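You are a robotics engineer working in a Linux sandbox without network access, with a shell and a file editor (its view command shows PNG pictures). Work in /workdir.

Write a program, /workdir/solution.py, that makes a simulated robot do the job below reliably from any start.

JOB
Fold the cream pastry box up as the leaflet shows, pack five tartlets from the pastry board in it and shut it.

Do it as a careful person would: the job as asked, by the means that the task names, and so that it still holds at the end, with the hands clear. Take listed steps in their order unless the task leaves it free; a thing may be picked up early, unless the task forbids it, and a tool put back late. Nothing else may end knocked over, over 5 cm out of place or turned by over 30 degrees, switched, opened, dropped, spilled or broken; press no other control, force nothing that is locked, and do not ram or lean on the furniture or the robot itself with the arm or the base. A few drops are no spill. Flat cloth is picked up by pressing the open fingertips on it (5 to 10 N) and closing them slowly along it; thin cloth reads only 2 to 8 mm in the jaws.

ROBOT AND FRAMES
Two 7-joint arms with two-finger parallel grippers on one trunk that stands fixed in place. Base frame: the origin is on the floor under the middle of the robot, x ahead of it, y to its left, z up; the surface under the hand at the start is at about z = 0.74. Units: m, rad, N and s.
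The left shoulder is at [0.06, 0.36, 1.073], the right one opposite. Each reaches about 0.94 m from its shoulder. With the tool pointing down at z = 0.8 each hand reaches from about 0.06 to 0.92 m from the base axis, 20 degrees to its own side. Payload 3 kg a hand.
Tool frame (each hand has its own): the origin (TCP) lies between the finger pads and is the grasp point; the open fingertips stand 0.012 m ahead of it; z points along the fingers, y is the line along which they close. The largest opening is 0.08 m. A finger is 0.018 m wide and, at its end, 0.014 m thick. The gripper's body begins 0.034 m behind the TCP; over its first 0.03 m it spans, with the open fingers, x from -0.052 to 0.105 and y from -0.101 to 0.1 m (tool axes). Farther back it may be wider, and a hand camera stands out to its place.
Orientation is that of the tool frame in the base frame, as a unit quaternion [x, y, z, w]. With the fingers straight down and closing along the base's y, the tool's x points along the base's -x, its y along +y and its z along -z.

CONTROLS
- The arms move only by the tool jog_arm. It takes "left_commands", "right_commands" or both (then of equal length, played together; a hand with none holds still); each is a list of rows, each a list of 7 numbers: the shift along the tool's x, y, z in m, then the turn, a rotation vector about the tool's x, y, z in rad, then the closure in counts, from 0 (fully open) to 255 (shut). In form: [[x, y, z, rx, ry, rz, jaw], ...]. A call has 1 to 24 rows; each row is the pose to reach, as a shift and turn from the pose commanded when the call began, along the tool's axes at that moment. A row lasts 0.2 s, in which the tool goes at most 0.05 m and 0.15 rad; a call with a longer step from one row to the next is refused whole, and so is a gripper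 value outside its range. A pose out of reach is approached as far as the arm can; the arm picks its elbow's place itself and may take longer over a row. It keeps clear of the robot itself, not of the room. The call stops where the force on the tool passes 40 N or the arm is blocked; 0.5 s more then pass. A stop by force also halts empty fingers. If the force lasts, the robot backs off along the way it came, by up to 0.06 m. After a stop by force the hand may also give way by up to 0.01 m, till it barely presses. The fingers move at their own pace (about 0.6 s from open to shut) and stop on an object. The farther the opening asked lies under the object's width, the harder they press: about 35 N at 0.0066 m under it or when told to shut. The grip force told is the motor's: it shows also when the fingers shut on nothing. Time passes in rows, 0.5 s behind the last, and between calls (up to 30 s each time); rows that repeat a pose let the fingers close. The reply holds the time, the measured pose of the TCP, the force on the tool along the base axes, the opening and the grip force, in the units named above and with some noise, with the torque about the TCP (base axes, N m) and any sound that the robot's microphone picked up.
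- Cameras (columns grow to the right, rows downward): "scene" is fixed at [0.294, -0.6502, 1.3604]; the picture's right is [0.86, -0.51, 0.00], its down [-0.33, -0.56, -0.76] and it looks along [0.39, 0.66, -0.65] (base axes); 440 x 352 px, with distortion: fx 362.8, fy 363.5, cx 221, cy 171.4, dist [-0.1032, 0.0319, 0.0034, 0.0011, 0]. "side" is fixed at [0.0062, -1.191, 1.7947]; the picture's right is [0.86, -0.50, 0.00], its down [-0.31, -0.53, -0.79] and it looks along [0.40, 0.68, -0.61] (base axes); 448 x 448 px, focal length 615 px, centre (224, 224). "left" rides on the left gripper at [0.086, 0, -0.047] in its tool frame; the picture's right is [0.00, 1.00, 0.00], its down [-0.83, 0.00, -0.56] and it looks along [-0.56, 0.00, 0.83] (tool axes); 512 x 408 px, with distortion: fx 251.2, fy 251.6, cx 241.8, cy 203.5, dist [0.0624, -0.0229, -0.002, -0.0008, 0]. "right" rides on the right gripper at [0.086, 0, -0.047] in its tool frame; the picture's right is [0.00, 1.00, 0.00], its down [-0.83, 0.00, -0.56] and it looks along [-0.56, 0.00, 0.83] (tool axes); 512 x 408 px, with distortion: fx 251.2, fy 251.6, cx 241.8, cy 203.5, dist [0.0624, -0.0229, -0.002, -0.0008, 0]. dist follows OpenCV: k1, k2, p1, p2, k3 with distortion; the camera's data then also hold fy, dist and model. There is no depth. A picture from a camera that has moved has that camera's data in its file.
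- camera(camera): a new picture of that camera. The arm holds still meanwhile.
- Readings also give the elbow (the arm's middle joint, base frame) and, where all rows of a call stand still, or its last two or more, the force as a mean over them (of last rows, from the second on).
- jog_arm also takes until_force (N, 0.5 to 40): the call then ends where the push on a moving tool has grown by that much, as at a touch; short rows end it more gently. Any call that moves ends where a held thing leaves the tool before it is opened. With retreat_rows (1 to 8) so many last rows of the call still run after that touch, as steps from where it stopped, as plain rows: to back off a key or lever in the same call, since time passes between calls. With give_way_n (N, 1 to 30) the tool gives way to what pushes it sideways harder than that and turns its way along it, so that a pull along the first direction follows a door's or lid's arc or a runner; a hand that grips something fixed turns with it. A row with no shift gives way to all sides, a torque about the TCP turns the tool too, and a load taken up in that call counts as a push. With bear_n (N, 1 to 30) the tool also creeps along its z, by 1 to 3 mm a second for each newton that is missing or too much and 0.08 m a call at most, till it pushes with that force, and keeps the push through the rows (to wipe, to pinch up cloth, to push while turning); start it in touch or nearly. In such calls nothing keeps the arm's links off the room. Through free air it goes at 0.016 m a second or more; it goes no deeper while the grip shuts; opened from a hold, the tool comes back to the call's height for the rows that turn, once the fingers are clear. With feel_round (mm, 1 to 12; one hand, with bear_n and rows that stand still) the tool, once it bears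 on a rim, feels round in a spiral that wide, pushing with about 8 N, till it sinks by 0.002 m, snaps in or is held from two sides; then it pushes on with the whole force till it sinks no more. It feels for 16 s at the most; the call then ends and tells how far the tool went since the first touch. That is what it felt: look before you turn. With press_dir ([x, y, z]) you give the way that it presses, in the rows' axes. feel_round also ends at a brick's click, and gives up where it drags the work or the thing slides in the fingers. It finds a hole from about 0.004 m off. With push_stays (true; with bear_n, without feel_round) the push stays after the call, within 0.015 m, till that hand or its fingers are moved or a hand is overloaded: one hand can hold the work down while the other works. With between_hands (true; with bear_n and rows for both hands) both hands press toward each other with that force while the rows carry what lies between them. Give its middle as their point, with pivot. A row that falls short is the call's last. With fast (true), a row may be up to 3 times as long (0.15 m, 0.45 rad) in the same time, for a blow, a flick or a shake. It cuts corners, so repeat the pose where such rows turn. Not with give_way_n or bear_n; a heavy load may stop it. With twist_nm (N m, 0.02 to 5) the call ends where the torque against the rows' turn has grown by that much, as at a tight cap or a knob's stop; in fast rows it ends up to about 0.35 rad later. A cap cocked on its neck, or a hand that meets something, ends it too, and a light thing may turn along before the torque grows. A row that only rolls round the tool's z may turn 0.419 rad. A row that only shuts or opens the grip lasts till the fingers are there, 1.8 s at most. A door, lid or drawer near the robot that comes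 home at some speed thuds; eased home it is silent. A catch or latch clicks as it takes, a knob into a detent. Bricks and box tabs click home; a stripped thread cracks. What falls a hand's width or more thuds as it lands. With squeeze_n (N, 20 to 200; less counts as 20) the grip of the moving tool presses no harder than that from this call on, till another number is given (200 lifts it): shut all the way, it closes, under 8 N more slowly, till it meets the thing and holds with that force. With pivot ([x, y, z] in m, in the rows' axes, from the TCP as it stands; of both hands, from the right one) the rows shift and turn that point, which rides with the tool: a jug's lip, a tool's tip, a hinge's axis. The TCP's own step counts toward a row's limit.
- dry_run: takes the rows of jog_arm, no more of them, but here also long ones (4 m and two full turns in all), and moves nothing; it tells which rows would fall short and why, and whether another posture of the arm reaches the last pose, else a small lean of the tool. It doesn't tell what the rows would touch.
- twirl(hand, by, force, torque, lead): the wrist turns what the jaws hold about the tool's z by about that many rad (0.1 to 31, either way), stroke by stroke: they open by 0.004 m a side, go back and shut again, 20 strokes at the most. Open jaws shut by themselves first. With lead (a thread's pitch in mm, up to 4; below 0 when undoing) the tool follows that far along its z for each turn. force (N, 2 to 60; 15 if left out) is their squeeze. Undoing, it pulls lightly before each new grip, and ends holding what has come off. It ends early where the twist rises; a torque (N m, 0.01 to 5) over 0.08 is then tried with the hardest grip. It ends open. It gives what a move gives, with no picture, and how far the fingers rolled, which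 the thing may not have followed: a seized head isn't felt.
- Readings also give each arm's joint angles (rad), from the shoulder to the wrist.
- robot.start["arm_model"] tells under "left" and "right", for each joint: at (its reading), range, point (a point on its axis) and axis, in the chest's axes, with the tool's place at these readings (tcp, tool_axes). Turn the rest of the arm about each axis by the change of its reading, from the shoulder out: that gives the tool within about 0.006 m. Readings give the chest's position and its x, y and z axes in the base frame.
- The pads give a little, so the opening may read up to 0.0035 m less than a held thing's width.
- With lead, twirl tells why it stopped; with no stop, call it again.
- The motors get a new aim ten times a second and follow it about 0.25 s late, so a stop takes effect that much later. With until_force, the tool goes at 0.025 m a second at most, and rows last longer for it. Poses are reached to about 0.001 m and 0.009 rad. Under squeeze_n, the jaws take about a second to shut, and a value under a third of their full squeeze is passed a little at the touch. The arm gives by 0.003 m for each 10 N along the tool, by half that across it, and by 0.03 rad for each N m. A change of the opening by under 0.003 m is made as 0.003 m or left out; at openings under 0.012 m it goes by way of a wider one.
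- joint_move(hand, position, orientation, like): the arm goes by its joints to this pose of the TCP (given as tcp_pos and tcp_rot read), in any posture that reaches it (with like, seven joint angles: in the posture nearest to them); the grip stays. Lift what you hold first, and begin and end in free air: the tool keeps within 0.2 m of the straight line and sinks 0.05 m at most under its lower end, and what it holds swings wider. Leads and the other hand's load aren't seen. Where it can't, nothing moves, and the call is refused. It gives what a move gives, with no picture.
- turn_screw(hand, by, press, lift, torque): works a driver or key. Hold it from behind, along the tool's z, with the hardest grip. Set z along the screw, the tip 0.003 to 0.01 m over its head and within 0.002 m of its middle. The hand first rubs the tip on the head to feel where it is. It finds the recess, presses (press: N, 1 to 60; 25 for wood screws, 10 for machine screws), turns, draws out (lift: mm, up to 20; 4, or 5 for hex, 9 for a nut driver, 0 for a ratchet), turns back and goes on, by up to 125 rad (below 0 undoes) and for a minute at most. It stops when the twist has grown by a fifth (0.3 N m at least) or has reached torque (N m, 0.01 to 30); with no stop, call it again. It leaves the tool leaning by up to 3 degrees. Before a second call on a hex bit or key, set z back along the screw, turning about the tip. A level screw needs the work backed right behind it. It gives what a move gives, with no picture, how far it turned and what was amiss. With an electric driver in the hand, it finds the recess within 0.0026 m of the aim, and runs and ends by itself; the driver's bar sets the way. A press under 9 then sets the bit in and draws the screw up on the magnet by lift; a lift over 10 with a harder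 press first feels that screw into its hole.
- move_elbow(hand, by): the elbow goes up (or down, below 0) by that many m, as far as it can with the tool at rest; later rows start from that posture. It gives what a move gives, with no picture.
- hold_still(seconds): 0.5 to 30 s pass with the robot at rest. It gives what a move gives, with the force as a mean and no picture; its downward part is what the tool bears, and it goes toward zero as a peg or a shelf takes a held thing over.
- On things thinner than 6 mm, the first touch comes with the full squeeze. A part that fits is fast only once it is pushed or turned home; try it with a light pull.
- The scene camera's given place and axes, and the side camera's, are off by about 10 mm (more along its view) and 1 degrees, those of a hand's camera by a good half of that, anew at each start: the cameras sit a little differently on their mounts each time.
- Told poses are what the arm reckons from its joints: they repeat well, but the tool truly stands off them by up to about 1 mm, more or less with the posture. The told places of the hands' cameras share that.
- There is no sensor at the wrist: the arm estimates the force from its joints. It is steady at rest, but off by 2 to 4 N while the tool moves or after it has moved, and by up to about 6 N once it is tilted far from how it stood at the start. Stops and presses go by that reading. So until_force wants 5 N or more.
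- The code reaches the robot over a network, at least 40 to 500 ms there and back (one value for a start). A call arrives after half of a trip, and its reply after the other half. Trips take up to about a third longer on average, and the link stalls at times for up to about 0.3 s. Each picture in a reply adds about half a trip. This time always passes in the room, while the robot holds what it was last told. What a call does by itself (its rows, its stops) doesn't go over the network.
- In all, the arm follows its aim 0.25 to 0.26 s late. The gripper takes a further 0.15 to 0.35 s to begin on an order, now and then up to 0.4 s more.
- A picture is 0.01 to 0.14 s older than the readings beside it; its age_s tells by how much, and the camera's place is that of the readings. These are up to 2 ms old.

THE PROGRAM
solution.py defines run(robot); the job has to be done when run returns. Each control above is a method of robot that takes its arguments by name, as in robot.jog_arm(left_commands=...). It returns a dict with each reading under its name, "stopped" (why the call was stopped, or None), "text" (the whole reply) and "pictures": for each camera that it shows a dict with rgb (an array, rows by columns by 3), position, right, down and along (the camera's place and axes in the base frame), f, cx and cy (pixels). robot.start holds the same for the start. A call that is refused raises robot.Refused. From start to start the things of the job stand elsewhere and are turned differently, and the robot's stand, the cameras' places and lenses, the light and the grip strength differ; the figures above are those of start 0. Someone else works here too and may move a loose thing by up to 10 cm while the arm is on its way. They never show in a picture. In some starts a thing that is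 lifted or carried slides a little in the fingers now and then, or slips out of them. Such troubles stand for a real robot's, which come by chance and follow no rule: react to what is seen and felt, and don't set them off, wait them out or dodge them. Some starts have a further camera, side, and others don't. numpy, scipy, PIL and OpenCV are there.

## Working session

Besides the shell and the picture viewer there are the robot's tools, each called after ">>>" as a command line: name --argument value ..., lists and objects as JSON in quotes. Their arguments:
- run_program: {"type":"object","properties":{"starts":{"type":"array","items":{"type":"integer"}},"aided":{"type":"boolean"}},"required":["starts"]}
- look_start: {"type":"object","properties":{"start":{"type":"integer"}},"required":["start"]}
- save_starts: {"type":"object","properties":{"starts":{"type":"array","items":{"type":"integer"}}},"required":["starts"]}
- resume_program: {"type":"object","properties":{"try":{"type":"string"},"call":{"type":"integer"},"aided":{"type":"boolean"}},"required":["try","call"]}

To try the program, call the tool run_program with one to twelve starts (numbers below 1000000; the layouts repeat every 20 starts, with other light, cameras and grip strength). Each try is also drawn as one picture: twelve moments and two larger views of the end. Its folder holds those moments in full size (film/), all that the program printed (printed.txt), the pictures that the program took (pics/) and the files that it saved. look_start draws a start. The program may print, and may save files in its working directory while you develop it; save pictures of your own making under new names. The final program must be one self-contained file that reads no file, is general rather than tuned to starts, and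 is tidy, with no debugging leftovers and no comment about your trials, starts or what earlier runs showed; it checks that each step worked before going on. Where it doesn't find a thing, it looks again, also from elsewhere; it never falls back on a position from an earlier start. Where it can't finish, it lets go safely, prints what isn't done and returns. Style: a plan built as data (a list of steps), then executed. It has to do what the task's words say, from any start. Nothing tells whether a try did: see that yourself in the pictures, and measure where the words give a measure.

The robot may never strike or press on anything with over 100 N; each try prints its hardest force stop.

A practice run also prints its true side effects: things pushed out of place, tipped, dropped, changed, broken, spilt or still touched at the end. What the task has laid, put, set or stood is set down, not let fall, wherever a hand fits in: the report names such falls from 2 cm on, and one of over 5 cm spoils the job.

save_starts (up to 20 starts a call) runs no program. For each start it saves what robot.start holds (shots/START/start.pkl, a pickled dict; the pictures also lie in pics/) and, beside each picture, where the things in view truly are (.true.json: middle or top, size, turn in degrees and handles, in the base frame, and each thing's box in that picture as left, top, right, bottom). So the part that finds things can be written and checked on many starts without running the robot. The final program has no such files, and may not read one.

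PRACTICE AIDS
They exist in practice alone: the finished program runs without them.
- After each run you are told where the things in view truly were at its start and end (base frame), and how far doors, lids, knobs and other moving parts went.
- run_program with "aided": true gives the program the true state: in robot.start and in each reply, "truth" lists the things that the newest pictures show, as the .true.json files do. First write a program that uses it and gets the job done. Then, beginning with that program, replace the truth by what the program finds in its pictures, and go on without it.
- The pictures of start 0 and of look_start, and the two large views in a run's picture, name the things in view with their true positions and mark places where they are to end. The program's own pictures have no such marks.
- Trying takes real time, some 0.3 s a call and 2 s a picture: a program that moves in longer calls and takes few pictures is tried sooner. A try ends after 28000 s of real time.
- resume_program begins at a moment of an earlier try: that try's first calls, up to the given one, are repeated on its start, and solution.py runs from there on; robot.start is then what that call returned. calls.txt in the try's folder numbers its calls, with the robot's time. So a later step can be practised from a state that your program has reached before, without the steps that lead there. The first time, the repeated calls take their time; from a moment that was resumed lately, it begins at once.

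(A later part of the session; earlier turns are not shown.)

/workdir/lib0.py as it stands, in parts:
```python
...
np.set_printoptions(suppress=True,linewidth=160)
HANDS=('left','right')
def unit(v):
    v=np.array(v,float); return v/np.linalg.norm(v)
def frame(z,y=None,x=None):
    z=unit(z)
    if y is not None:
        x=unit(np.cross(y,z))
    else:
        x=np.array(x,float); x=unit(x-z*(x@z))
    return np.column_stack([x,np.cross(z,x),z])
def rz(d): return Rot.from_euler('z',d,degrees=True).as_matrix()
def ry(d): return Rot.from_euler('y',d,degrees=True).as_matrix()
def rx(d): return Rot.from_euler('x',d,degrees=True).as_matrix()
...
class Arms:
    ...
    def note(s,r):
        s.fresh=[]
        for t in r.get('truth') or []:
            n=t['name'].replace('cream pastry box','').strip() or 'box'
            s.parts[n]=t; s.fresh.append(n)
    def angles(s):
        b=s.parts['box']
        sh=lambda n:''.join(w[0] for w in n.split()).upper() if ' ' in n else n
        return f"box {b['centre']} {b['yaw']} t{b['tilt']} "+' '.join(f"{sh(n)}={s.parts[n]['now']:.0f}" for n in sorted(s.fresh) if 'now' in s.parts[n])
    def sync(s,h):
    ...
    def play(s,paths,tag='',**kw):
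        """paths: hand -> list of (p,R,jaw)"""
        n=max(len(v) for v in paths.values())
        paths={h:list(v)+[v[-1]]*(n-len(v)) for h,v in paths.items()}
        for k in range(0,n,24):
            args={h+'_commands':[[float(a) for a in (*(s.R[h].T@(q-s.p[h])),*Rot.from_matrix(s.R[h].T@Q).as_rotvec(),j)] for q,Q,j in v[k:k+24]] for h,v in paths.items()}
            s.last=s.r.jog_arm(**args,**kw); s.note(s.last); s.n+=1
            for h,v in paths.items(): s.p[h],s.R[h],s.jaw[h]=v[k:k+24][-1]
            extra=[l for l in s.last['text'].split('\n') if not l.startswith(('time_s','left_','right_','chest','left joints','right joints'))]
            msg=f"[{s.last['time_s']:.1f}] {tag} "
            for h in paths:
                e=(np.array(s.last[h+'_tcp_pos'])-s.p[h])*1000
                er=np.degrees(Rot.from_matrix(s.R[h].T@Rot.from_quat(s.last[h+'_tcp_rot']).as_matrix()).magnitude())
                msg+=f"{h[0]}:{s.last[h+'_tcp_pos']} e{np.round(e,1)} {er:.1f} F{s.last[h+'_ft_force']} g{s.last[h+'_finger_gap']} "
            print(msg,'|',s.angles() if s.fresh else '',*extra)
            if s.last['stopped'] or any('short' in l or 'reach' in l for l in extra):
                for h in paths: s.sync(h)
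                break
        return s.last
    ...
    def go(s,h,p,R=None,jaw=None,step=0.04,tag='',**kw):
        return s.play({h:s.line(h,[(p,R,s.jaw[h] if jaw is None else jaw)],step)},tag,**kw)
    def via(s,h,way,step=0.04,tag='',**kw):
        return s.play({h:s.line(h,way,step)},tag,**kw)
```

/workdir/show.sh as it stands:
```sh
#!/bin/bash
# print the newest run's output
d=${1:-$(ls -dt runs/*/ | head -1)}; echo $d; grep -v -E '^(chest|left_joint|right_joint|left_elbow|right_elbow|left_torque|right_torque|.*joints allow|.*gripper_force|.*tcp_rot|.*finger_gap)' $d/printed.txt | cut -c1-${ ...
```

>>> run_program --starts '[0]' --aided true

```text
start 0: the program ran to its end; ended at 64 s after 37 calls; force stops 0; side effects: tart box is still touched; picture: runs/004_start0/film.png
truly, at the start (base frame, m): cream pastry box middle [0.665, -0.058, 0.741], turned 169.0 degrees; tartlet middle [0.637, 0.191, 0.761], turned -83.0 degrees; cream pastry box inside top [0.665, -0.059, 0.743], turned 169.0 degrees; tartlet middle [0.717, 0.164, 0.761], turned -58.0 degrees; tartlet middle [0.557, 0.217, 0.761], turned -108.0 degrees; tartlet middle [0.702, 0.253, 0.761], turned -8.0 degrees; tartlet middle [0.622, 0.28, 0.761], turned -33.0 degrees; cream pastry box back wall middle [0.646, -0.154, 0.741], turned to -0.0 degrees (shut 90.0, open 0.0); cream pastry box right back ear middle [0.528, -0.131, 0.741], turned to 0.0 degrees (shut 90.0, open 0.0); cream pastry box right lid wing middle [0.52, -0.228, 0.741], turned to 0.0 degrees (shut 90.0, open 0.0); cream pastry box lid middle [0.629, -0.246, 0.741], turned to 0.0 degrees (shut 90.0, open 0.0); cream pastry box right side middle [0.546, -0.035, 0.741], turned to 0.0 degrees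 (shut 90.0, open 0.0); cream pastry box lid flap middle [0.612, -0.333, 0.741], turned to 0.0 degrees (shut 90.0, open 0.0); cream pastry box left back ear middle [0.765, -0.176, 0.741], turned to 0.0 degrees (shut 90.0, open 0.0); cream pastry box left lid wing middle [0.736, -0.269, 0.741], turned to 0.0 degrees (shut 90.0, open 0.0); cream pastry box left side middle [0.783, -0.081, 0.741], turned to 0.0 degrees (shut 90.0, open 0.0)
truly, at the end (base frame, m): cream pastry box middle [0.668, -0.058, 0.742], turned 169.0 degrees; tartlet middle [0.637, 0.191, 0.761], turned -83.0 degrees; cream pastry box inside top [0.667, -0.06, 0.743], turned 169.0 degrees; tartlet middle [0.717, 0.164, 0.761], turned -58.0 degrees; tartlet middle [0.557, 0.217, 0.761], turned -108.0 degrees; tartlet middle [0.702, 0.253, 0.761], turned -8.0 degrees; tartlet middle [0.622, 0.28, 0.761], turned -33.0 degrees; cream pastry box front wall middle [0.687, 0.038, 0.742], turned to 0.0 degrees (shut 90.0, open 0.0); cream pastry box right side middle [0.549, -0.035, 0.741], turned to -0.0 degrees (shut 90.0, open 0.0); cream pastry box right back ear middle [0.531, -0.131, 0.742], turned to 0.0 degrees (shut 90.0, open 0.0); cream pastry box wall top middle [0.692, 0.065, 0.742], turned to -0.0 degrees (shut 90.0, open 0.0); cream pastry box left front ear middle [0.805, 0.016, 0.741], turned to 0.0 degrees (shut 90.0, open 0.0); cream pastry box left side middle [0.786, -0.082, 0.741], turned to -0.0 degrees (shut 90.0, open 0.0); cream pastry box inner wall middle [0.697, 0.091, 0.742], turned to -0.0 degrees (shut 90.0, open 0.0); cream pastry box right front ear middle [0.569, 0.063, 0.742], turned to 0.0 degrees (shut 90.0, open 0.0); cream pastry box right lid wing middle [0.522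, -0.228, 0.741], turned to 0.0 degrees (shut 90.0, open 0.0)
truly, parts that move: cream pastry box back wall turns from 90 (shut) to 0 (open) degrees: -0 at the start, -0 to -0 on the way, -0 at the end; cream pastry box right back ear turns from 90 (shut) to 0 (open) degrees: 0 at the start, 0 to 0 on the way, 0 at the end; cream pastry box right lid wing turns from 90 (shut) to 0 (open) degrees: 0 at the start, 0 to 0 on the way, 0 at the end; cream pastry box lid turns from 90 (shut) to 0 (open) degrees: 0 at the start, 0 to 0 on the way, 0 at the end; cream pastry box right side turns from 90 (shut) to 0 (open) degrees: 0 at the start, 0 to 0 on the way, -0 at the end; cream pastry box lid flap turns from 90 (shut) to 0 (open) degrees: 0 at the start, 0 to 0 on the way, 0 at the end; cream pastry box left back ear turns from 90 (shut) to 0 (open) degrees: 0 at the start, 0 to 0 on the way, 0 at the end; cream pastry box left lid wing turns from 90 (shut) to 0 (open) degrees: 0 at the start, 0 to 0 on the way, 0 at the end
0 RS=-0 WT=-0
[27.0] push60 r:[0.5282, -0.0766, 0.7857] e[0.4 0.6 0.1] 0.2 F[-0.8, 1.0, 1.4] g0.0  | box [0.667, -0.058, 0.742] 169.0 t0 BW=-0 FW=0 IW=-0 LFE=0 LS=0 RBE=0 RFE=0 RS=-0 WT=-0
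[27.9] push60 r:[0.5282, -0.0767, 0.7857] e[0.4 0.5 0.1] 0.1 F[-0.9, 1.0, 1.4] g0.0  | box [0.667, -0.058, 0.742] 169.0 t0 BW=-0 FW=0 IW=-0 LFE=0 LS=0 RBE=0 RFE=0 RS=-0 WT=-0
[29.3] release r:[0.4993, -0.0715, 0.7768] e[-0.1  0.1 -0.2] 0.2 F[0.0, 1.4, 2.2] g0.0  | box [0.667, -0.058, 0.742] 169.0 t0 FW=0 IW=-0 LFE=0 LS=0 RBE=0 RFE=0 RLW=0 RS=-0 WT=-0
box [0.667, -0.058, 0.742] 169.0 t0 FW=0 IW=-0 LFE=0 LS=0 RBE=0 RFE=0 RLW=0 RS=-0 WT=-0
[36.1] push90 r:[0.5515, -0.0813, 0.7917] e[ 0.1  0.5 -0.3] 0.1 F[0.0, 1.1, 0.2] g0.0  | box [0.667, -0.058, 0.742] 169.0 t0 BW=-0 FW=0 IW=-0 LFE=0 LS=-0 RBE=0 RFE=0 RS=0 WT=-0
[37.0] push90 r:[0.5514, -0.0813, 0.7917] e[ 0.   0.5 -0.3] 0.1 F[0.0, 1.0, 0.2] g0.0  | box [0.667, -0.058, 0.742] 169.0 t0 BW=-0 FW=0 IW=-0 LFE=0 LS=-0 RBE=0 RFE=0 RS=0 WT=-0
[38.8] release r:[0.4994, -0.0712, 0.7772] e[0.  0.4 0.2] 0.2 F[-0.4, 2.0, 2.6] g0.0  | box [0.667, -0.058, 0.742] 169.0 t0 BW=-0 FW=0 IW=-0 LFE=0 LS=-0 RBE=0 RFE=0 RS=-0 WT=-0
box [0.667, -0.058, 0.742] 169.0 t0 BW=-0 FW=0 IW=-0 LFE=0 LS=-0 RBE=0 RFE=0 RS=-0 WT=-0
[46.3] push110 r:[0.5674, -0.0841, 0.7953] e[-0.1  0.8  0.2] 0.1 F[0.6, 1.3, 0.4] g0.0  | box [0.668, -0.058, 0.742] 169.0 t0 BW=-0 FW=0 IW=-0 LFE=0 LS=0 RBE=0 RFE=0 RS=-0 WT=-0
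[47.1] push110 r:[0.5673, -0.0839, 0.7953] e[-0.2  1.   0.2] 0.1 F[0.8, 1.4, 0.4] g0.0  | box [0.668, -0.058, 0.742] 169.0 t0 BW=-0 FW=0 IW=-0 LFE=0 LS=0 RBE=0 RFE=0 RS=-0 WT=-0
[49.3] release r:[0.5, -0.0715, 0.7768] e[ 0.6  0.1 -0.2] 0.1 F[0.3, -0.1, 1.9] g0.0  | box [0.668, -0.058, 0.742] 169.0 t0 BW=-0 FW=0 IW=-0 LFE=0 LS=-0 RBE=0 RFE=0 RS=-0 WT=-0
box [0.668, -0.058, 0.742] 169.0 t0 BW=-0 FW=0 IW=-0 LFE=0 LS=-0 RBE=0 RFE=0 RS=-0 WT=-0
[57.2] push130 r:[0.5819, -0.0872, 0.7863] e[ 0.2  0.4 -0.5] 0.1 F[-1.3, 1.4, 1.5] g0.0  | box [0.668, -0.058, 0.742] 169.0 t0 BW=-0 FW=0 IW=-0 LFE=0 LS=-0 RBE=0 RFE=0 RS=-0 WT=-0
[58.0] push130 r:[0.5818, -0.0873, 0.7867] e[ 0.1  0.3 -0.1] 0.1 F[-1.3, 1.5, 1.5] g0.0  | box [0.668, -0.058, 0.742] 169.0 t0 BW=-0 FW=0 IW=-0 LFE=0 LS=-0 RBE=0 RFE=0 RS=-0 WT=-0
[60.4] release r:[0.4995, -0.0714, 0.7767] e[ 0.1  0.2 -0.3] 0.1 F[-0.6, 0.6, 2.7] g0.0  | box [0.668, -0.058, 0.742] 169.0 t0 FW=0 IW=-0 LFE=0 LS=0 RBE=0 RFE=0 RLW=0 RS=-0 WT=-0
box [0.668, -0.058, 0.742] 169.0 t0 FW=0 IW=-0 LFE=0 LS=-0 RBE=0 RFE=0 RLW=0 RS=-0 WT=-0
```

```bash
cd /workdir; ./show.sh
```

```text
runs/004_start0/
[2.0]  r:[0.4936, -0.071, 0.8116] e[-0.8 -0.3 -0.4] 0.1 F[-0.4, 0.0, 0.3] g0.0  | box [0.665, -0.058, 0.741] 169.0 t0 BW=-0 FW=-0 IW=0 lid=0 RBE=0 RFE=-0 RLW=0 RS=0 WT=-0
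[3.0]  r:[0.4939, -0.0705, 0.7599] e[-0.5  0.2 -0.1] 0.1 F[-0.6, 1.2, 1.0] g0.0  | box [0.665, -0.058, 0.741] 169.0 t0 BW=-0 FW=-0 IW=0 lid=0 RBE=0 RFE=-0 RLW=0 RS=0 WT=-0
[5.1] touch r:[0.494, -0.071, 0.7521] e[-0.4 -0.3  6.1] 0.1 F[-0.8, 0.6, 1.5] g0.0  | box [0.665, -0.058, 0.741] 169.0 t0 BW=-0 FW=-0 IW=0 lid=0 RBE=0 RFE=-0 RLW=0 RS=0 WT=-0 stopped in row 7 (right hand): the force on the tool changed by as much as was asked; the commanded pose now lies on the row's line, as far along as the to
time_s: 6.3
left_tcp_pos: [0.5545, 0.3725, 1.0766]
left_ft_force: [0.2, 1.1, -0.5]
left_mean force: [0.06, 0.96, -0.41]
right_tcp_pos: [0.494, -0.071, 0.752]
right_ft_force: [-0.8, 0.7, 1.4]
right_mean force: [-0.82, 0.63, 1.53]
[7.1]  r:[0.4944, -0.0699, 0.7549] e[-0.   0.8 -0.1] 0.1 F[-1.3, 0.5, 0.5] g0.0  | box [0.665, -0.058, 0.741] 169.0 t0 BW=-0 FW=-0 IW=0 lid=0 RBE=0 RFE=-0 RLW=0 RS=0 WT=-0
[10.9]  l:[0.72, -0.0098, 0.8995] e[-0.1  0.5  0. ] 0.3 F[0.0, -1.7, -1.0] g0.0  | box [0.665, -0.058, 0.741] 169.0 t0 BW=-0 FW=-0 LFE=-0 LS=0 RBE=0 RFE=-0 RLW=0 RS=0 WT=-0
[13.1]  l:[0.7197, -0.0103, 0.7702] e[-0.4 -0.   0.7] 0.3 F[-0.4, 0.7, 0.7] g0.0  | box [0.665, -0.058, 0.741] 169.0 t0 FW=-0 IW=0 LFE=-0 LS=0 RBE=0 RFE=-0 RLW=0 RS=0 WT=-0
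[15.6] hold l:[0.7199, -0.0111, 0.7582] e[-0.2 -0.8  8.7] 0.3 F[-2.2, 1.5, 0.4] g0.0  | box [0.665, -0.058, 0.741] 169.0 t0 FW=0 IW=-0 LFE=0 LS=0 RBE=0 RFE=0 RLW=0 RS=0 WT=-0 stopped in row 9 (left hand): the force on the tool changed by as much as was asked; the commanded pose now lies on the row's line, as far along as the too
time_s: 16.8
left_tcp_pos: [0.7199, -0.0112, 0.7582]
left_ft_force: [-2.5, 1.2, 0.4]
left_mean force: [-2.21, 1.36, 0.51]
right_tcp_pos: [0.4946, -0.0703, 0.7552]
right_ft_force: [-0.9, 0.1, 0.3]
right_mean force: [-0.88, 0.13, 0.27]
[17.8]  r:[0.5014, -0.072, 0.7523] e[ 0.1  0.  -0.3] 0.2 F[-1.0, 0.2, 0.8] g0.0  | box [0.665, -0.058, 0.742] 169.0 t0 FW=0 IW=-0 LFE=0 LS=0 RBE=0 RFE=0 RLW=0 RS=0 WT=-0
[19.3]  r:[0.5074, -0.0725, 0.7528] e[0.2 0.7 0.2] 0.1 F[-1.7, 0.3, 1.2] g0.0  | box [0.667, -0.058, 0.742] 169.0 t0 FW=0 IW=-0 LFE=0 LS=0 RBE=0 RFE=0 RLW=0 RS=-0 WT=-0
[20.9] arc10 r:[0.5075, -0.0732, 0.761] e[-0.1  0.1  0.3] 0.1 F[-1.4, 0.0, 1.2] g0.0  | box [0.667, -0.058, 0.742] 169.0 t0 FW=0 IW=-0 LFE=0 LS=0 RBE=0 RFE=0 RLW=0 RS=0 WT=-0
[22.5] arc20 r:[0.5098, -0.0737, 0.7684] e[ 0.3 -0.1 -0.1] 0.1 F[-0.8, 0.3, 1.1] g0.0  | box [0.667, -0.058, 0.742] 169.0 t0 FW=0 IW=-0 LFE=0 LS=0 RBE=0 RFE=0 RLW=0 RS=-0 WT=-0
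[24.2] arc40 r:[0.517, -0.0748, 0.7825] e[0.1 0.3 0. ] 0.1 F[-0.2, 1.0, 0.2] g0.0  | box [0.667, -0.058, 0.742] 169.0 t0 FW=0 IW=-0 LFE=0 LS=0 RBE=0 RFE=0 RLW=0 RS=-0 WT=-0
[25.8] arc60 r:[0.5298, -0.0768, 0.7929] e[1.  0.6 0. ] 0.1 F[-1.0, 0.5, -0.3] g0.0  | box [0.667, -0.058, 0.742] 169.0 t0 BW=-0 FW=0 IW=-0 LFE=0 LS=0 RBE=0 RFE=0 RS=-0 WT=-0
[27.0] push60 r:[0.5282, -0.0766, 0.7857] e[0.4 0.6 0.1] 0.2 F[-0.8, 1.0, 1.4] g0.0  | box [0.667, -0.058, 0.742] 169.0 t0 BW=-0 FW=0 IW=-0 LFE=0 LS=0 RBE=0 RFE=0 RS=-0 WT=-0
[27.9] push60 r:[0.5282, -0.0767, 0.7857] e[0.4 0.5 0.1] 0.1 F[-0.9, 1.0, 1.4] g0.0  | box [0.667, -0.058, 0.742] 169.0 t0 BW=-0 FW=0 IW=-0 LFE=0 LS=0 RBE=0 RFE=0 RS=-0 WT=-0
[29.3] release r:[0.4993, -0.0715, 0.7768] e[-0.1  0.1 -0.2] 0.2 F[0.0, 1.4, 2.2] g0.0  | box [0.667, -0.058, 0.742] 169.0 t0 FW=0 IW=-0 LFE=0 LS=0 RBE=0 RFE=0 RLW=0 RS=-0 WT=-0
box [0.667, -0.058, 0.742] 169.0 t0 FW=0 IW=-0 LFE=0 LS=0 RBE=0 RFE=0 RLW=0 RS=-0 WT=-0
[36.1] push90 r:[0.5515, -0.0813, 0.7917] e[ 0.1  0.5 -0.3] 0.1 F[0.0, 1.1, 0.2] g0.0  | box [0.667, -0.058, 0.742] 169.0 t0 BW=-0 FW=0 IW=-0 LFE=0 LS=-0 RBE=0 RFE=0 RS=0 WT=-0
[37.0] push90 r:[0.5514, -0.0813, 0.7917] e[ 0.   0.5 -0.3] 0.1 F[0.0, 1.0, 0.2] g0.0  | box [0.667, -0.058, 0.742] 169.0 t0 BW=-0 FW=0 IW=-0 LFE=0 LS=-0 RBE=0 RFE=0 RS=0 WT=-0
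[38.8] release r:[0.4994, -0.0712, 0.7772] e[0.  0.4 0.2] 0.2 F[-0.4, 2.0, 2.6] g0.0  | box [0.667, -0.058, 0.742] 169.0 t0 BW=-0 FW=0 IW=-0 LFE=0 LS=-0 RBE=0 RFE=0 RS=-0 WT=-0
box [0.667, -0.058, 0.742] 169.0 t0 BW=-0 FW=0 IW=-0 LFE=0 LS=-0 RBE=0 RFE=0 RS=-0 WT=-0
[46.3] push110 r:[0.5674, -0.0841, 0.7953] e[-0.1  0.8  0.2] 0.1 F[0.6, 1.3, 0.4] g0.0  | box [0.668, -0.058, 0.742] 169.0 t0 BW=-0 FW=0 IW=-0 LFE=0 LS=0 RBE=0 RFE=0 RS=-0 WT=-0
[47.1] push110 r:[0.5673, -0.0839, 0.7953] e[-0.2  1.   0.2] 0.1 F[0.8, 1.4, 0.4] g0.0  | box [0.668, -0.058, 0.742] 169.0 t0 BW=-0 FW=0 IW=-0 LFE=0 LS=0 RBE=0 RFE=0 RS=-0 WT=-0
[49.3] release r:[0.5, -0.0715, 0.7768] e[ 0.6  0.1 -0.2] 0.1 F[0.3, -0.1, 1.9] g0.0  | box [0.668, -0.058, 0.742] 169.0 t0 BW=-0 FW=0 IW=-0 LFE=0 LS=-0 RBE=0 RFE=0 RS=-0 WT=-0
box [0.668, -0.058, 0.742] 169.0 t0 BW=-0 FW=0 IW=-0 LFE=0 LS=-0 RBE=0 RFE=0 RS=-0 WT=-0
[57.2] push130 r:[0.5819, -0.0872, 0.7863] e[ 0.2  0.4 -0.5] 0.1 F[-1.3, 1.4, 1.5] g0.0  | box [0.668, -0.058, 0.742] 169.0 t0 BW=-0 FW=0 IW=-0 LFE=0 LS=-0 RBE=0 RFE=0 RS=-0 WT=-0
[58.0] push130 r:[0.5818, -0.0873, 0.7867] e[ 0.1  0.3 -0.1] 0.1 F[-1.3, 1.5, 1.5] g0.0  | box [0.668, -0.058, 0.742] 169.0 t0 BW=-0 FW=0 IW=-0 LFE=0 LS=-0 RBE=0 RFE=0 RS=-0 WT=-0
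[60.4] release r:[0.4995, -0.0714, 0.7767] e[ 0.1  0.2 -0.3] 0.1 F[-0.6, 0.6, 2.7] g0.0  | box [0.668, -0.058, 0.742] 169.0 t0 FW=0 IW=-0 LFE=0 LS=0 RBE=0 RFE=0 RLW=0 RS=-0 WT=-0
box [0.668, -0.058, 0.742] 169.0 t0 FW=0 IW=-0 LFE=0 LS=-0 RBE=0 RFE=0 RLW=0 RS=-0 WT=-0
```

```bash
cd /workdir; python3 - <<'E'
s=open('lib0.py').read()
s=s.replace("HANDS=('left','right')","""HANDS=('left','right')
def log(*a):
    with open('log.txt','a') as f: print(*a,file=f)""")
s=s.replace("print(msg,'|',s.angles() if s.fresh else '',*extra)","log(msg,'|',s.angles() if s.fresh else '',*[e.split(';')[0] for e in extra if 'so far' not in e])")
s=s.replace("""return f"box {b['centre']} {b['yaw']} t{b['tilt']} "+' '.join(f"{sh(n)}={s.parts[n]['now']:.0f}" for n in sorted(s.fresh) if 'now' in s.parts[n])""","""return f"box {b['centre']} {b['yaw']} t{b['tilt']} "+' '.join(f"{sh(n)}={s.parts[n]['now']:.0f}" for n in sorted(s.fresh) if abs(s.parts[n].get('now',0))>0.6)""")
s=s.replace("""msg+=f"{h[0]}:{s.last[h+'_tcp_pos']} e{np.round(e,1)} {er:.1f} F{s.last[h+'_ft_force']} g{s.last[h+'_finger_gap']} \"""","""msg+=f"{h[0]}: e{np.round(e,1)} {er:.1f} F{np.array(s.last[h+'_ft_force'])} g{s.last[h+'_finger_gap']*1000:.1f} \"""")
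s+='''    def still(s,t=0.6,tag=''):
        r=s.r.hold_still(seconds=t); s.note(r); s.last=r
        log(f"[{r['time_s']:.1f}] still {tag}",'L',r.get('left_mean force'),'R',r.get('right_mean force'),s.angles() if s.fresh else '')
        return r
'''
open('lib0.py','w').write(s)
E
cat > show.sh <<'E'
#!/bin/bash
d=${1:-$(ls -dt runs/*/ | head -1)}; echo $d; cat $(find $d -name log.txt) | cut -c1-${W:-260}
E
cat lib0.py > solution.py; cat >> solution.py <<'E'
def run(robot):
    A=Arms(robot)
    b=A.parts['box']; B=rz(b['yaw']); o=np.array(b['centre'])*[1,1,0]+[0,0,0.74]
    W=lambda x,y,z:o+B@np.array([x,y,z])/1000
    RL=B@rx(38)@frame([0,0,-1],x=[0,1,0]); tip=lambda R,*a:W(*a)-R[:,2]*0.012
    RR=B@frame([0,0,-1],x=[1,0,0])
    A.via('right',[(tip(RR,165,45,60),RR,255),(tip(RR,165,45,3),)])
    A.via('left',[(tip(RL,-45,-50,150),RL,255),(tip(RL,-45,-50,15),)])
    A.go('left',tip(RL,-45,-50,8.7-3),RL,step=0.003,tag='hold')
    A.still()
    def arc(th,dr=0):
        t=np.radians(th); r=48+dr
        return tip(RR,96.5+r*np.cos(t)+9+1.5*np.sin(t),45,0.6+r*np.sin(t))
    A.via('right',[(tip(RR,158,45,0.6),),(arc(0,-1.5),)],step=0.002)
    A.still()
    for th in (10,20,40,60):
        A.via('right',[(arc(t,-1.5),) for t in np.linspace(th-(10 if th<=20 else 20),th,6)[1:]],tag=f'arc{th}')
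    if A.parts['right side']['now']<30: return
    for th in (60,90,110,130):
        t=np.radians(th); p=tip(RR,96.5+48*np.cos(t)+9+1.5,45,48*np.sin(t)-(8 if th<=90 else 2))
        A.go('right',p,step=0.005,tag=f'push{th}')
        A.still()
        A.go('right',tip(RR,160,45,25),step=0.01,tag='release')
        A.still(2)
E
```

```text
(no output)
```

>>> run_program --starts '[0]' --aided true

```text
start 0: the program ran to its end; ended at 19 s after 10 calls; force stops 0; side effects: tart box is still touched; picture: runs/005_start0/film.png
truly, at the start (base frame, m): cream pastry box middle [0.665, -0.058, 0.741], turned 169.0 degrees; tartlet middle [0.637, 0.191, 0.761], turned -83.0 degrees; cream pastry box inside top [0.665, -0.059, 0.743], turned 169.0 degrees; tartlet middle [0.717, 0.164, 0.761], turned -58.0 degrees; tartlet middle [0.557, 0.217, 0.761], turned -108.0 degrees; tartlet middle [0.702, 0.253, 0.761], turned -8.0 degrees; tartlet middle [0.622, 0.28, 0.761], turned -33.0 degrees; cream pastry box back wall middle [0.646, -0.154, 0.741], turned to -0.0 degrees (shut 90.0, open 0.0); cream pastry box right back ear middle [0.528, -0.131, 0.741], turned to 0.0 degrees (shut 90.0, open 0.0); cream pastry box right lid wing middle [0.52, -0.228, 0.741], turned to 0.0 degrees (shut 90.0, open 0.0); cream pastry box lid middle [0.629, -0.246, 0.741], turned to 0.0 degrees (shut 90.0, open 0.0); cream pastry box right side middle [0.546, -0.035, 0.741], turned to 0.0 degrees (shut 90.0, open 0.0); cream pastry box lid flap middle [0.612, -0.333, 0.741], turned to 0.0 degrees (shut 90.0, open 0.0); cream pastry box left back ear middle [0.765, -0.176, 0.741], turned to 0.0 degrees (shut 90.0, open 0.0); cream pastry box left lid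 wing middle [0.736, -0.269, 0.741], turned to 0.0 degrees (shut 90.0, open 0.0); cream pastry box left side middle [0.783, -0.081, 0.741], turned to 0.0 degrees (shut 90.0, open 0.0)
truly, at the end (base frame, m): cream pastry box middle [0.666, -0.058, 0.741], turned 169.0 degrees; tartlet middle [0.637, 0.191, 0.761], turned -83.0 degrees; cream pastry box inside top [0.666, -0.06, 0.743], turned 169.0 degrees; tartlet middle [0.717, 0.164, 0.761], turned -58.0 degrees; tartlet middle [0.557, 0.217, 0.761], turned -108.0 degrees; tartlet middle [0.702, 0.253, 0.761], turned -8.0 degrees; tartlet middle [0.622, 0.28, 0.761], turned -33.0 degrees; cream pastry box front wall middle [0.684, 0.038, 0.742], turned to 0.0 degrees (shut 90.0, open 0.0); cream pastry box right side middle [0.547, -0.036, 0.742], turned to 0.6 degrees (shut 90.0, open 0.0); cream pastry box right back ear middle [0.53, -0.132, 0.742], turned to 0.0 degrees (shut 90.0, open 0.0); cream pastry box wall top middle [0.689, 0.065, 0.742], turned to -0.0 degrees (shut 90.0, open 0.0); cream pastry box left front ear middle [0.803, 0.018, 0.742], turned to 0.0 degrees (shut 90.0, open 0.0); cream pastry box left side middle [0.785, -0.08, 0.742], turned to 0.0 degrees (shut 90.0, open 0.0); cream pastry box inner wall middle [0.694, 0.092, 0.742], turned to -0.0 degrees (shut 90.0, open 0.0); cream pastry box back wall middle [0.648, -0.155, 0.741], turned to -0.0 degrees (shut 90.0, open 0.0); cream pastry box right front ear middle [0.566, 0.062, 0.742], turned to 0.0 degrees (shut 90.0, open 0.0)
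truly, parts that move: cream pastry box back wall turns from 90 (shut) to 0 (open) degrees: -0 at the start, -0 to -0 on the way, -0 at the end; cream pastry box right back ear turns from 90 (shut) to 0 (open) degrees: 0 at the start, 0 to 0 on the way, 0 at the end; cream pastry box right lid wing turns from 90 (shut) to 0 (open) degrees: 0 at the start, 0 to 0 on the way, 0 at the end; cream pastry box lid turns from 90 (shut) to 0 (open) degrees: 0 at the start, 0 to 0 on the way, 0 at the end; cream pastry box right side turns from 90 (shut) to 0 (open) degrees: 0 at the start, 0 to 0.6 on the way, 0.6 at the end; cream pastry box lid flap turns from 90 (shut) to 0 (open) degrees: 0 at the start, 0 to 0 on the way, 0 at the end; cream pastry box left back ear turns from 90 (shut) to 0 (open) degrees: 0 at the start, 0 to 0 on the way, 0 at the end; cream pastry box left lid wing turns from 90 (shut) to 0 (open) degrees: 0 at the start, 0 to 0 on the way, 0 at the end
```

```bash
cd /workdir; ./show.sh
```

```text
runs/005_start0/
[2.4]  r: e[0.2 0.2 0.2] 0.4 F[-0.3 -0.3  1.5] g0.0  | box [0.665, -0.058, 0.741] 169.0 t0 
[6.4]  l: e[-0.1 -0.2  0. ] 0.1 F[-1.4 -0.1  0.8] g0.0  | box [0.665, -0.058, 0.741] 169.0 t0 
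[7.8] hold l: e[ 0.5 -0.3  2.7] 0.2 F[-1.9  0.2  5.7] g0.0  | box [0.665, -0.058, 0.741] 169.0 t0 
[9.1] still  L [-1.66, 0.2, 5.58] R [-0.55, -0.16, 0.62] box [0.665, -0.058, 0.741] 169.0 t0 
[11.3]  r: e[-0.8  0.2  0.1] 0.4 F[-1.8 -0.4  1. ] g0.0  | box [0.665, -0.058, 0.741] 169.0 t0 
[12.5] still  L [-1.07, 0.48, 4.65] R [-1.73, -0.4, 0.94] box [0.665, -0.058, 0.741] 169.0 t0 
[14.1] arc10 r: e[-0.5 -0.3 -0.3] 0.4 F[0.4 0.5 0.6] g0.0  | box [0.666, -0.058, 0.741] 169.0 t0 
[15.8] arc20 r: e[-0.8 -0.3 -0.4] 0.4 F[-0.4  0.3  0.1] g0.0  | box [0.666, -0.058, 0.741] 169.0 t0 
[17.4] arc40 r: e[-0.  -0.4  0.1] 0.4 F[-0.5  0.1  0.7] g0.0  | box [0.666, -0.058, 0.741] 169.0 t0 
[19.0] arc60 r: e[ 0.1 -0.1  0.4] 0.4 F[0.  1.4 2.2] g0.0  | box [0.666, -0.058, 0.741] 169.0 t0 
```

```bash
cd /workdir; cat >> lib0.py <<'E'
FLAT={'box':(0,0),'right side':(96.5,0),'left side':(-96.5,0),'back wall':(0,74),'front wall':(0,-74),'lid':(0,122),'wall top':(0,-122),'inner wall':(0,-129),'lid flap':(0,260)}
def boxpose(A):
    """least-squares pose from the true pivots that lie on the table"""
    P=[];Q=[]
    for n,q in FLAT.items():
        if n not in A.fresh: continue
        t=A.parts[n]; p=t.get('pivot',t['centre'])
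        if p[2]<0.7435: P.append(p[:2]);Q.append(np.array(q)/1000)
    P=np.array(P);Q=np.array(Q);b=A.parts['box']
    yaw=b['yaw']
    if len(P)>3:
        p=P-P.mean(0);q=Q-Q.mean(0)
        y=np.degrees(np.arctan2((q[:,0]*p[:,1]-q[:,1]*p[:,0]).sum(),(p*q).sum()))
        yaw+=np.clip((y-yaw+180)%360-180,-0.5,0.5)
    B=rz(yaw); o=P.mean(0)-B[:2,:2]@Q.mean(0)
    return np.array([*o,0.74]),B
E
cat lib0.py > solution.py; cat >> solution.py <<'E'
def run(robot):
    A=Arms(robot)
    o,B=boxpose(A)
    W=lambda x,y,z:o+B@np.array([x,y,z])/1000
    RL=B@rx(38)@frame([0,0,-1],x=[0,1,0]); tip=lambda R,*a:W(*a)-R[:,2]*0.012
    RR=B@frame([0,0,-1],x=[1,0,0])
    A.via('right',[(tip(RR,165,45,60),RR,255),(tip(RR,165,45,3),)])
    A.via('left',[(tip(RL,-45,-50,150),RL,255),(tip(RL,-45,-50,15),)])
    A.go('left',tip(RL,-45,-50,8.7-6),RL,step=0.003,tag='hold')
    A.still()
    trials=[('side',B@frame([0,0,-1],x=[1,0,0]),[-9,0],255,0.0),
            ('inner',B@ry(2.5)@frame([0,0,-1],x=[0,1,0]),[0,40],0,0.5),
            ('outer',B@ry(12)@frame([0,0,-1],x=[0,1,0]),[0,-14],255,0.0)]
    for name,R,(cx,cy),jaw,z0 in trials:
        o,B=boxpose(A)
        cy*=np.sign(R[:,1]@B[:,0]) if cy else 1
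        c=np.array([cx,cy,12])/1000
        at=lambda x,z:W(x,45,z)-R@c
        log('====',name,o,c)
        A.via('right',[(A.p['right']+[0,0,0.04],),(at(152,40),R,jaw),(at(152,8),)])
        A.go('right',at(147,z0),step=0.003); A.still()
        for d in (1,2,3,4):
            A.go('right',at(144.5-d,z0),tag=f'in{d}'); log('   rs',A.parts['right side']['now'])
        for z in (1,2,4,7,11,16):
            A.go('right',at(96.5+np.sqrt(48**2-z*z)-4,z0+z),tag=f'up{z}',step=0.002); log('   rs',A.parts['right side']['now'])
        if A.parts['right side']['now']>10:
            A.go('right',at(152,16)); A.still(1.5)
            log('   rs',A.parts['right side']['now'])
E
```

```text
(no output)
```

>>> run_program --starts '[0]' --aided true

```text
start 0: the program ran to its end; ended at 53 s after 43 calls; force stops 0; side effects: tart box is still touched; picture: runs/006_start0/film.png
truly, at the start (base frame, m): cream pastry box middle [0.665, -0.058, 0.741], turned 169.0 degrees; tartlet middle [0.637, 0.191, 0.761], turned -83.0 degrees; cream pastry box inside top [0.665, -0.059, 0.743], turned 169.0 degrees; tartlet middle [0.717, 0.164, 0.761], turned -58.0 degrees; tartlet middle [0.557, 0.217, 0.761], turned -108.0 degrees; tartlet middle [0.702, 0.253, 0.761], turned -8.0 degrees; tartlet middle [0.622, 0.28, 0.761], turned -33.0 degrees; cream pastry box back wall middle [0.646, -0.154, 0.741], turned to -0.0 degrees (shut 90.0, open 0.0); cream pastry box right back ear middle [0.528, -0.131, 0.741], turned to 0.0 degrees (shut 90.0, open 0.0); cream pastry box right lid wing middle [0.52, -0.228, 0.741], turned to 0.0 degrees (shut 90.0, open 0.0); cream pastry box lid middle [0.629, -0.246, 0.741], turned to 0.0 degrees (shut 90.0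, open 0.0); cream pastry box right side middle [0.546, -0.035, 0.741], turned to 0.0 degrees (shut 90.0, open 0.0); cream pastry box lid flap middle [0.612, -0.333, 0.741], turned to 0.0 degrees (shut 90.0, open 0.0); cream pastry box left back ear middle [0.765, -0.176, 0.741], turned to 0.0 degrees (shut 90.0, open 0.0); cream pastry box left lid wing middle [0.736, -0.269, 0.741], turned to 0.0 degrees (shut 90.0, open 0.0); cream pastry box left side middle [0.783, -0.081, 0.741], turned to 0.0 degrees (shut 90.0, open 0.0)
truly, at the end (base frame, m): cream pastry box middle [0.669, -0.059, 0.741], turned 171.0 degrees; tartlet middle [0.637, 0.191, 0.761], turned -83.0 degrees; cream pastry box inside top [0.669, -0.061, 0.743], turned 171.0 degrees; tartlet middle [0.717, 0.164, 0.761], turned -58.0 degrees; tartlet middle [0.557, 0.217, 0.761], turned -108.0 degrees; tartlet middle [0.702, 0.253, 0.761], turned -8.0 degrees; tartlet middle [0.622, 0.28, 0.761], turned -33.0 degrees; cream pastry box right side middle [0.55, -0.039, 0.742], turned to 0.0 degrees (shut 90.0, open 0.0); cream pastry box front wall middle [0.685, 0.038, 0.742], turned to 0.5 degrees (shut 90.0, open 0.0); cream pastry box right back ear middle [0.534, -0.136, 0.742], turned to 0.0 degrees (shut 90.0, open 0.0); cream pastry box wall top middle [0.689, 0.065, 0.742], turned to -0.0 degrees (shut 90.0, open 0.0); cream pastry box left front ear middle [0.804, 0.02, 0.742], turned to 0.5 degrees (shut 90.0, open 0.0); cream pastry box left side middle [0.788, -0.078, 0.742], turned to 0.0 degrees (shut 90.0, open 0.0); cream pastry box inner wall middle [0.694, 0.092, 0.742], turned to -0.0 degrees (shut 90.0, open 0.0); cream pastry box right front ear middle [0.566, 0.059, 0.742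], turned to 0.0 degrees (shut 90.0, open 0.0); cream pastry box right lid wing middle [0.529, -0.233, 0.742], turned to 0.0 degrees (shut 90.0, open 0.0)
truly, parts that move: cream pastry box back wall turns from 90 (shut) to 0 (open) degrees: -0 at the start, -0 to 0.1 on the way, 0.1 at the end; cream pastry box right back ear turns from 90 (shut) to 0 (open) degrees: 0 at the start, 0 to 0 on the way, 0 at the end; cream pastry box right lid wing turns from 90 (shut) to 0 (open) degrees: 0 at the start, 0 to 0 on the way, 0 at the end; cream pastry box lid turns from 90 (shut) to 0 (open) degrees: 0 at the start, 0 to 0 on the way, 0 at the end; cream pastry box right side turns from 90 (shut) to 0 (open) degrees: 0 at the start, 0 to 7.4 on the way, 0 at the end; cream pastry box lid flap turns from 90 (shut) to 0 (open) degrees: 0 at the start, 0 to 0 on the way, 0 at the end; cream pastry box left back ear turns from 90 (shut) to 0 (open) degrees: 0 at the start, 0 to 0 on the way, 0 at the end; cream pastry box left lid wing turns from 90 (shut) to 0 (open) degrees: 0 at the start, 0 to 0 on the way, 0 at the end
```

```bash
cd /workdir; ./show.sh | sed ':a;N;$!ba;s/\n   rs/ rs/g'
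```

```text
runs/006_start0/
[2.6]  r: e[-0.4 -0.4 -0.2] 0.5 F[ 0.5 -0.4  0.6] g0.0  | box [0.665, -0.058, 0.741] 169.0 t0 
[6.4]  l: e[-0.2 -0.4  0.8] 0.2 F[-1.5 -0.2  1.5] g0.0  | box [0.665, -0.058, 0.741] 169.0 t0 
[8.1] hold l: e[ 1.  -0.5  5.6] 0.2 F[-3.2  1.1 10.3] g0.0  | box [0.665, -0.058, 0.741] 169.0 t0 
[9.3] still  L [-3.26, 0.88, 10.02] R [-0.24, -0.46, 0.59] box [0.665, -0.058, 0.741] 169.0 t0 
==== side [ 0.66534002 -0.05787195  0.74      ] [-0.009  0.     0.012]
[10.7]  r: e[-0.8  0.2  0.3] 0.4 F[1.2 0.7 2.4] g0.0  | box [0.665, -0.058, 0.741] 169.0 t0 
[12.1]  r: e[-0.4 -0.7  0.6] 0.3 F[0.2 1.2 1.7] g0.0  | box [0.665, -0.058, 0.741] 169.0 t0 
[13.4] still  L [-3.63, 2.46, 12.03] R [-0.18, 0.99, 2.07] box [0.665, -0.058, 0.741] 169.0 t0 
[14.2] in1 r: e[-0.9 -0.   0.1] 0.4 F[-2.   1.   1.9] g0.0  | box [0.665, -0.058, 0.742] 169.0 t0  rs 0.0
[15.0] in2 r: e[-1.4  0.1  0.1] 0.3 F[-3.8  0.1  2.5] g0.0  | box [0.666, -0.058, 0.741] 169.0 t0  rs -0.0
[15.9] in3 r: e[-1.2 -0.5  0. ] 0.4 F[-4.9 -0.4  2.1] g0.0  | box [0.667, -0.058, 0.741] 170.0 t0  rs 0.0
[16.7] in4 r: e[-2.1 -0.3  0. ] 0.4 F[-5.  -0.2  2.3] g0.0  | box [0.667, -0.059, 0.741] 170.0 t0  rs -0.0
[17.5] up1 r: e[-1.5 -1.1 -0.5] 0.5 F[-4.9 -0.9  1.5] g0.0  | box [0.667, -0.059, 0.742] 170.0 t0  rs 0.3
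[18.4] up2 r: e[-1.5 -1.1 -1.1] 0.5 F[-4.2 -0.5  1.2] g0.0  | box [0.667, -0.059, 0.742] 170.0 t0 RS=1 rs 0.9
[19.4] up4 r: e[-1.  -0.2 -0.7] 0.5 F[-4.   0.6  1.9] g0.0  | box [0.668, -0.059, 0.742] 170.0 t0 RS=2 rs 2.1
[20.4] up7 r: e[-0.4 -0.3  0.8] 0.3 F[-0.9  0.2  1.5] g0.0  | box [0.668, -0.059, 0.741] 170.0 t0 RS=1 rs 1.4
[21.7] up11 r: e[-0.5 -0.4  0. ] 0.3 F[ 0.3 -0.1  1. ] g0.0  | box [0.668, -0.059, 0.741] 170.0 t0 RS=1 rs 1.4
[22.9] up16 r: e[-1.1 -0.4  0. ] 0.3 F[-0.4  0.7  0.8] g0.0  | box [0.668, -0.059, 0.741] 170.0 t0 RS=1 rs 1.4
==== inner [ 0.6679131 -0.0590079  0.74     ] [0.    0.04  0.012]
[26.7]  r: e[-0.4  0.   0.2] 0.1 F[-1.3  0.5  3.2] g80.0  | box [0.668, -0.059, 0.741] 170.0 t0 RS=1
[28.1]  r: e[-0.3 -0.1  0.3] 0.2 F[-0.7  1.1  3.6] g80.0  | box [0.668, -0.059, 0.741] 170.0 t0 RS=1
[29.3] still  L [-0.57, 0.29, 11.31] R [-0.57, 1.35, 2.97] box [0.668, -0.059, 0.741] 170.0 t0 RS=1
[30.2] in1 r: e[-1.2 -0.   0.1] 0.0 F[-1.7  2.4  3.4] g80.0  | box [0.668, -0.059, 0.741] 170.0 t0 RS=1 rs 0.9
[31.0] in2 r: e[-1.9  0.3 -0. ] 0.3 F[-5.7  2.   4.2] g80.0  | box [0.668, -0.059, 0.741] 170.0 t0 RS=1 rs 0.8
[31.9] in3 r: e[-2.5  0.1  0.1] 0.4 F[-7.4  2.   5. ] g80.0  | box [0.668, -0.059, 0.741] 170.0 t0 RS=1 rs 0.8
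[32.7] in4 r: e[-3.4  0.1 -0. ] 0.4 F[-7.6  2.3  5.1] g80.0  | box [0.668, -0.059, 0.741] 170.0 t0 RS=1 rs 0.8
[33.5] up1 r: e[-2.5 -0.1 -1.1] 0.4 F[-6.9  0.3  4. ] g80.0  | box [0.669, -0.059, 0.741] 170.0 t0 RS=1 rs 0.8
[34.4] up2 r: e[-2.3 -0.9 -1. ] 0.4 F[-5.4  0.6  2.2] g80.0  | box [0.669, -0.059, 0.741] 171.0 t0 RS=2 rs 2.0
[35.4] up4 r: e[-2.2 -0.6 -1.1] 0.5 F[-7.  -0.7  0.9] g80.0  | box [0.669, -0.059, 0.742] 171.0 t0 RS=4 rs 4.2
[36.4] up7 r: e[-2.2 -0.8 -1.2] 0.5 F[-6.3 -1.1  0.1] g80.0  | box [0.669, -0.059, 0.742] 171.0 t0 RS=7 rs 7.4
[37.6] up11 r: e[-0.   0.3  0.6] 0.3 F[ 0.8 -0.3  1.4] g80.0  | box [0.669, -0.059, 0.741] 171.0 t0  rs -0.0
[38.9] up16 r: e[-0.1 -0.4  0.1] 0.2 F[-0.2  1.3  1.6] g80.0  | box [0.669, -0.059, 0.741] 171.0 t0  rs -0.0
==== outer [ 0.66915481 -0.05894894  0.74      ] [ 0.    -0.014  0.012]
[41.0]  r: e[-0.6 -0.3  0.4] 0.3 F[-0.1 -0.3  1.1] g0.0  | box [0.669, -0.059, 0.741] 171.0 t0 
[42.5]  r: e[-3.1  0.2  5.8] 0.4 F[-10.2  -2.2  14.6] g0.0  | box [0.669, -0.059, 0.741] 171.0 t0 
[43.7] still  L [0.91, 0.85, 9.73] R [-10.19, -2.22, 14.73] box [0.669, -0.059, 0.741] 171.0 t0 
[44.5] in1 r: e[-5.6  1.   5.7] 0.5 F[-14.9  -2.4  16.4] g0.0  | box [0.669, -0.059, 0.741] 171.0 t0  rs 0.0
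[45.4] in2 r: e[-6.   1.   5.6] 0.6 F[-15.   -2.2  16.6] g0.0  | box [0.669, -0.059, 0.741] 171.0 t0  rs 0.0
[46.2] in3 r: e[-5.4  1.3  5.7] 0.6 F[-14.5  -1.7  16.4] g0.0  | box [0.669, -0.059, 0.741] 171.0 t0  rs 0.0
[47.0] in4 r: e[-5.7  1.6  5.7] 0.6 F[-15.   -2.3  17.9] g0.0  | box [0.669, -0.059, 0.741] 171.0 t0  rs 0.0
[47.9] up1 r: e[-5.7  1.6  4.7] 0.6 F[-14.9  -2.4  17.4] g0.0  | box [0.669, -0.059, 0.741] 171.0 t0  rs 0.0
[48.7] up2 r: e[-3.7  1.   3.4] 0.4 F[-10.   -0.1  10.9] g0.0  | box [0.669, -0.059, 0.741] 171.0 t0  rs 0.0
[49.7] up4 r: e[-2.1  0.5  1.8] 0.3 F[-7.2  0.   8.4] g0.0  | box [0.669, -0.059, 0.741] 171.0 t0  rs 0.0
[50.8] up7 r: e[-0.2 -0.2 -0.1] 0.3 F[-0.6  1.   1.1] g0.0  | box [0.669, -0.059, 0.741] 171.0 t0  rs 0.0
[52.0] up11 r: e[-0.8 -0.2  0.4] 0.3 F[0.5 1.1 0.5] g0.0  | box [0.669, -0.059, 0.741] 171.0 t0  rs 0.0
[53.2] up16 r: e[-0.4  0.1  0.4] 0.3 F[0.3 0.9 0.5] g0.0  | box [0.669, -0.059, 0.741] 171.0 t0  rs 0.0
```

```bash
cd /workdir; cat lib0.py > solution.py; cat >> solution.py <<'E'
def run(robot):
    A=Arms(robot)
    o,B=boxpose(A)
    W=lambda x,y,z:o+B@np.array([x,y,z])/1000
    RL=B@rx(38)@frame([0,0,-1],x=[0,1,0]); tip=lambda R,*a:W(*a)-R[:,2]*0.012
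    R=B@ry(2.5)@frame([0,0,-1],x=[0,1,0])
    c=np.array([0,40*np.sign(R[:,1]@B[:,0]),12])/1000
    at=lambda x,z:W(x,45,z)-R@c
    A.via('right',[(at(152,60),R,0),(at(152,8),)])
    A.via('left',[(tip(RL,-20,-50,150),RL,255),(tip(RL,-20,-50,15),)])
    A.go('left',tip(RL,-20,-50,8.7-11),RL,step=0.003,tag='hold')
    A.still()
    for d,z0,n in ((4,0,3),(6,0,3),(8,0,3)):
        o,B=boxpose(A)
        log('====',d,o)
        A.via('right',[(at(152,20),),(at(148,3),),(at(147,z0),)],step=0.01); A.still()
        A.go('right',at(144.5-d,z0),tag=f'in{d}',step=0.003)
        arc=lambda t:at(96.5+(48-d)*np.cos(np.radians(t)),z0+(48-d)*np.sin(np.radians(t))+min(t/5,1)*1.0)
        A.via('right',[(arc(t),) for t in np.linspace(0,15,4)[1:]],tag='arc15')
        if A.parts['right side']['now']>10:
            A.via('right',[(arc(t),) for t in np.linspace(15,30,4)[1:]],tag='arc30')
        if A.parts['right side']['now']>20:
            A.via('right',[(arc(t),) for t in np.linspace(30,50,4)[1:]],tag='arc50')
        if A.parts['right side']['now']>35: break
    else: return
    for th in (60,75,90,110,130):
        t=np.radians(th); p=at(96.5+48*np.cos(t)+1.5,48*np.sin(t)-(8 if th<=90 else 2))
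        A.go('right',p,step=0.005,tag=f'push{th}')
        A.still()
        for back in (15,30,50):
            t=np.radians(th-back); A.go('right',at(96.5+48*np.cos(t)+1.5,max(48*np.sin(t)-8,5)),step=0.01,tag=f'back{back}')
        A.still(2)
E
```

```text
(no output)
```

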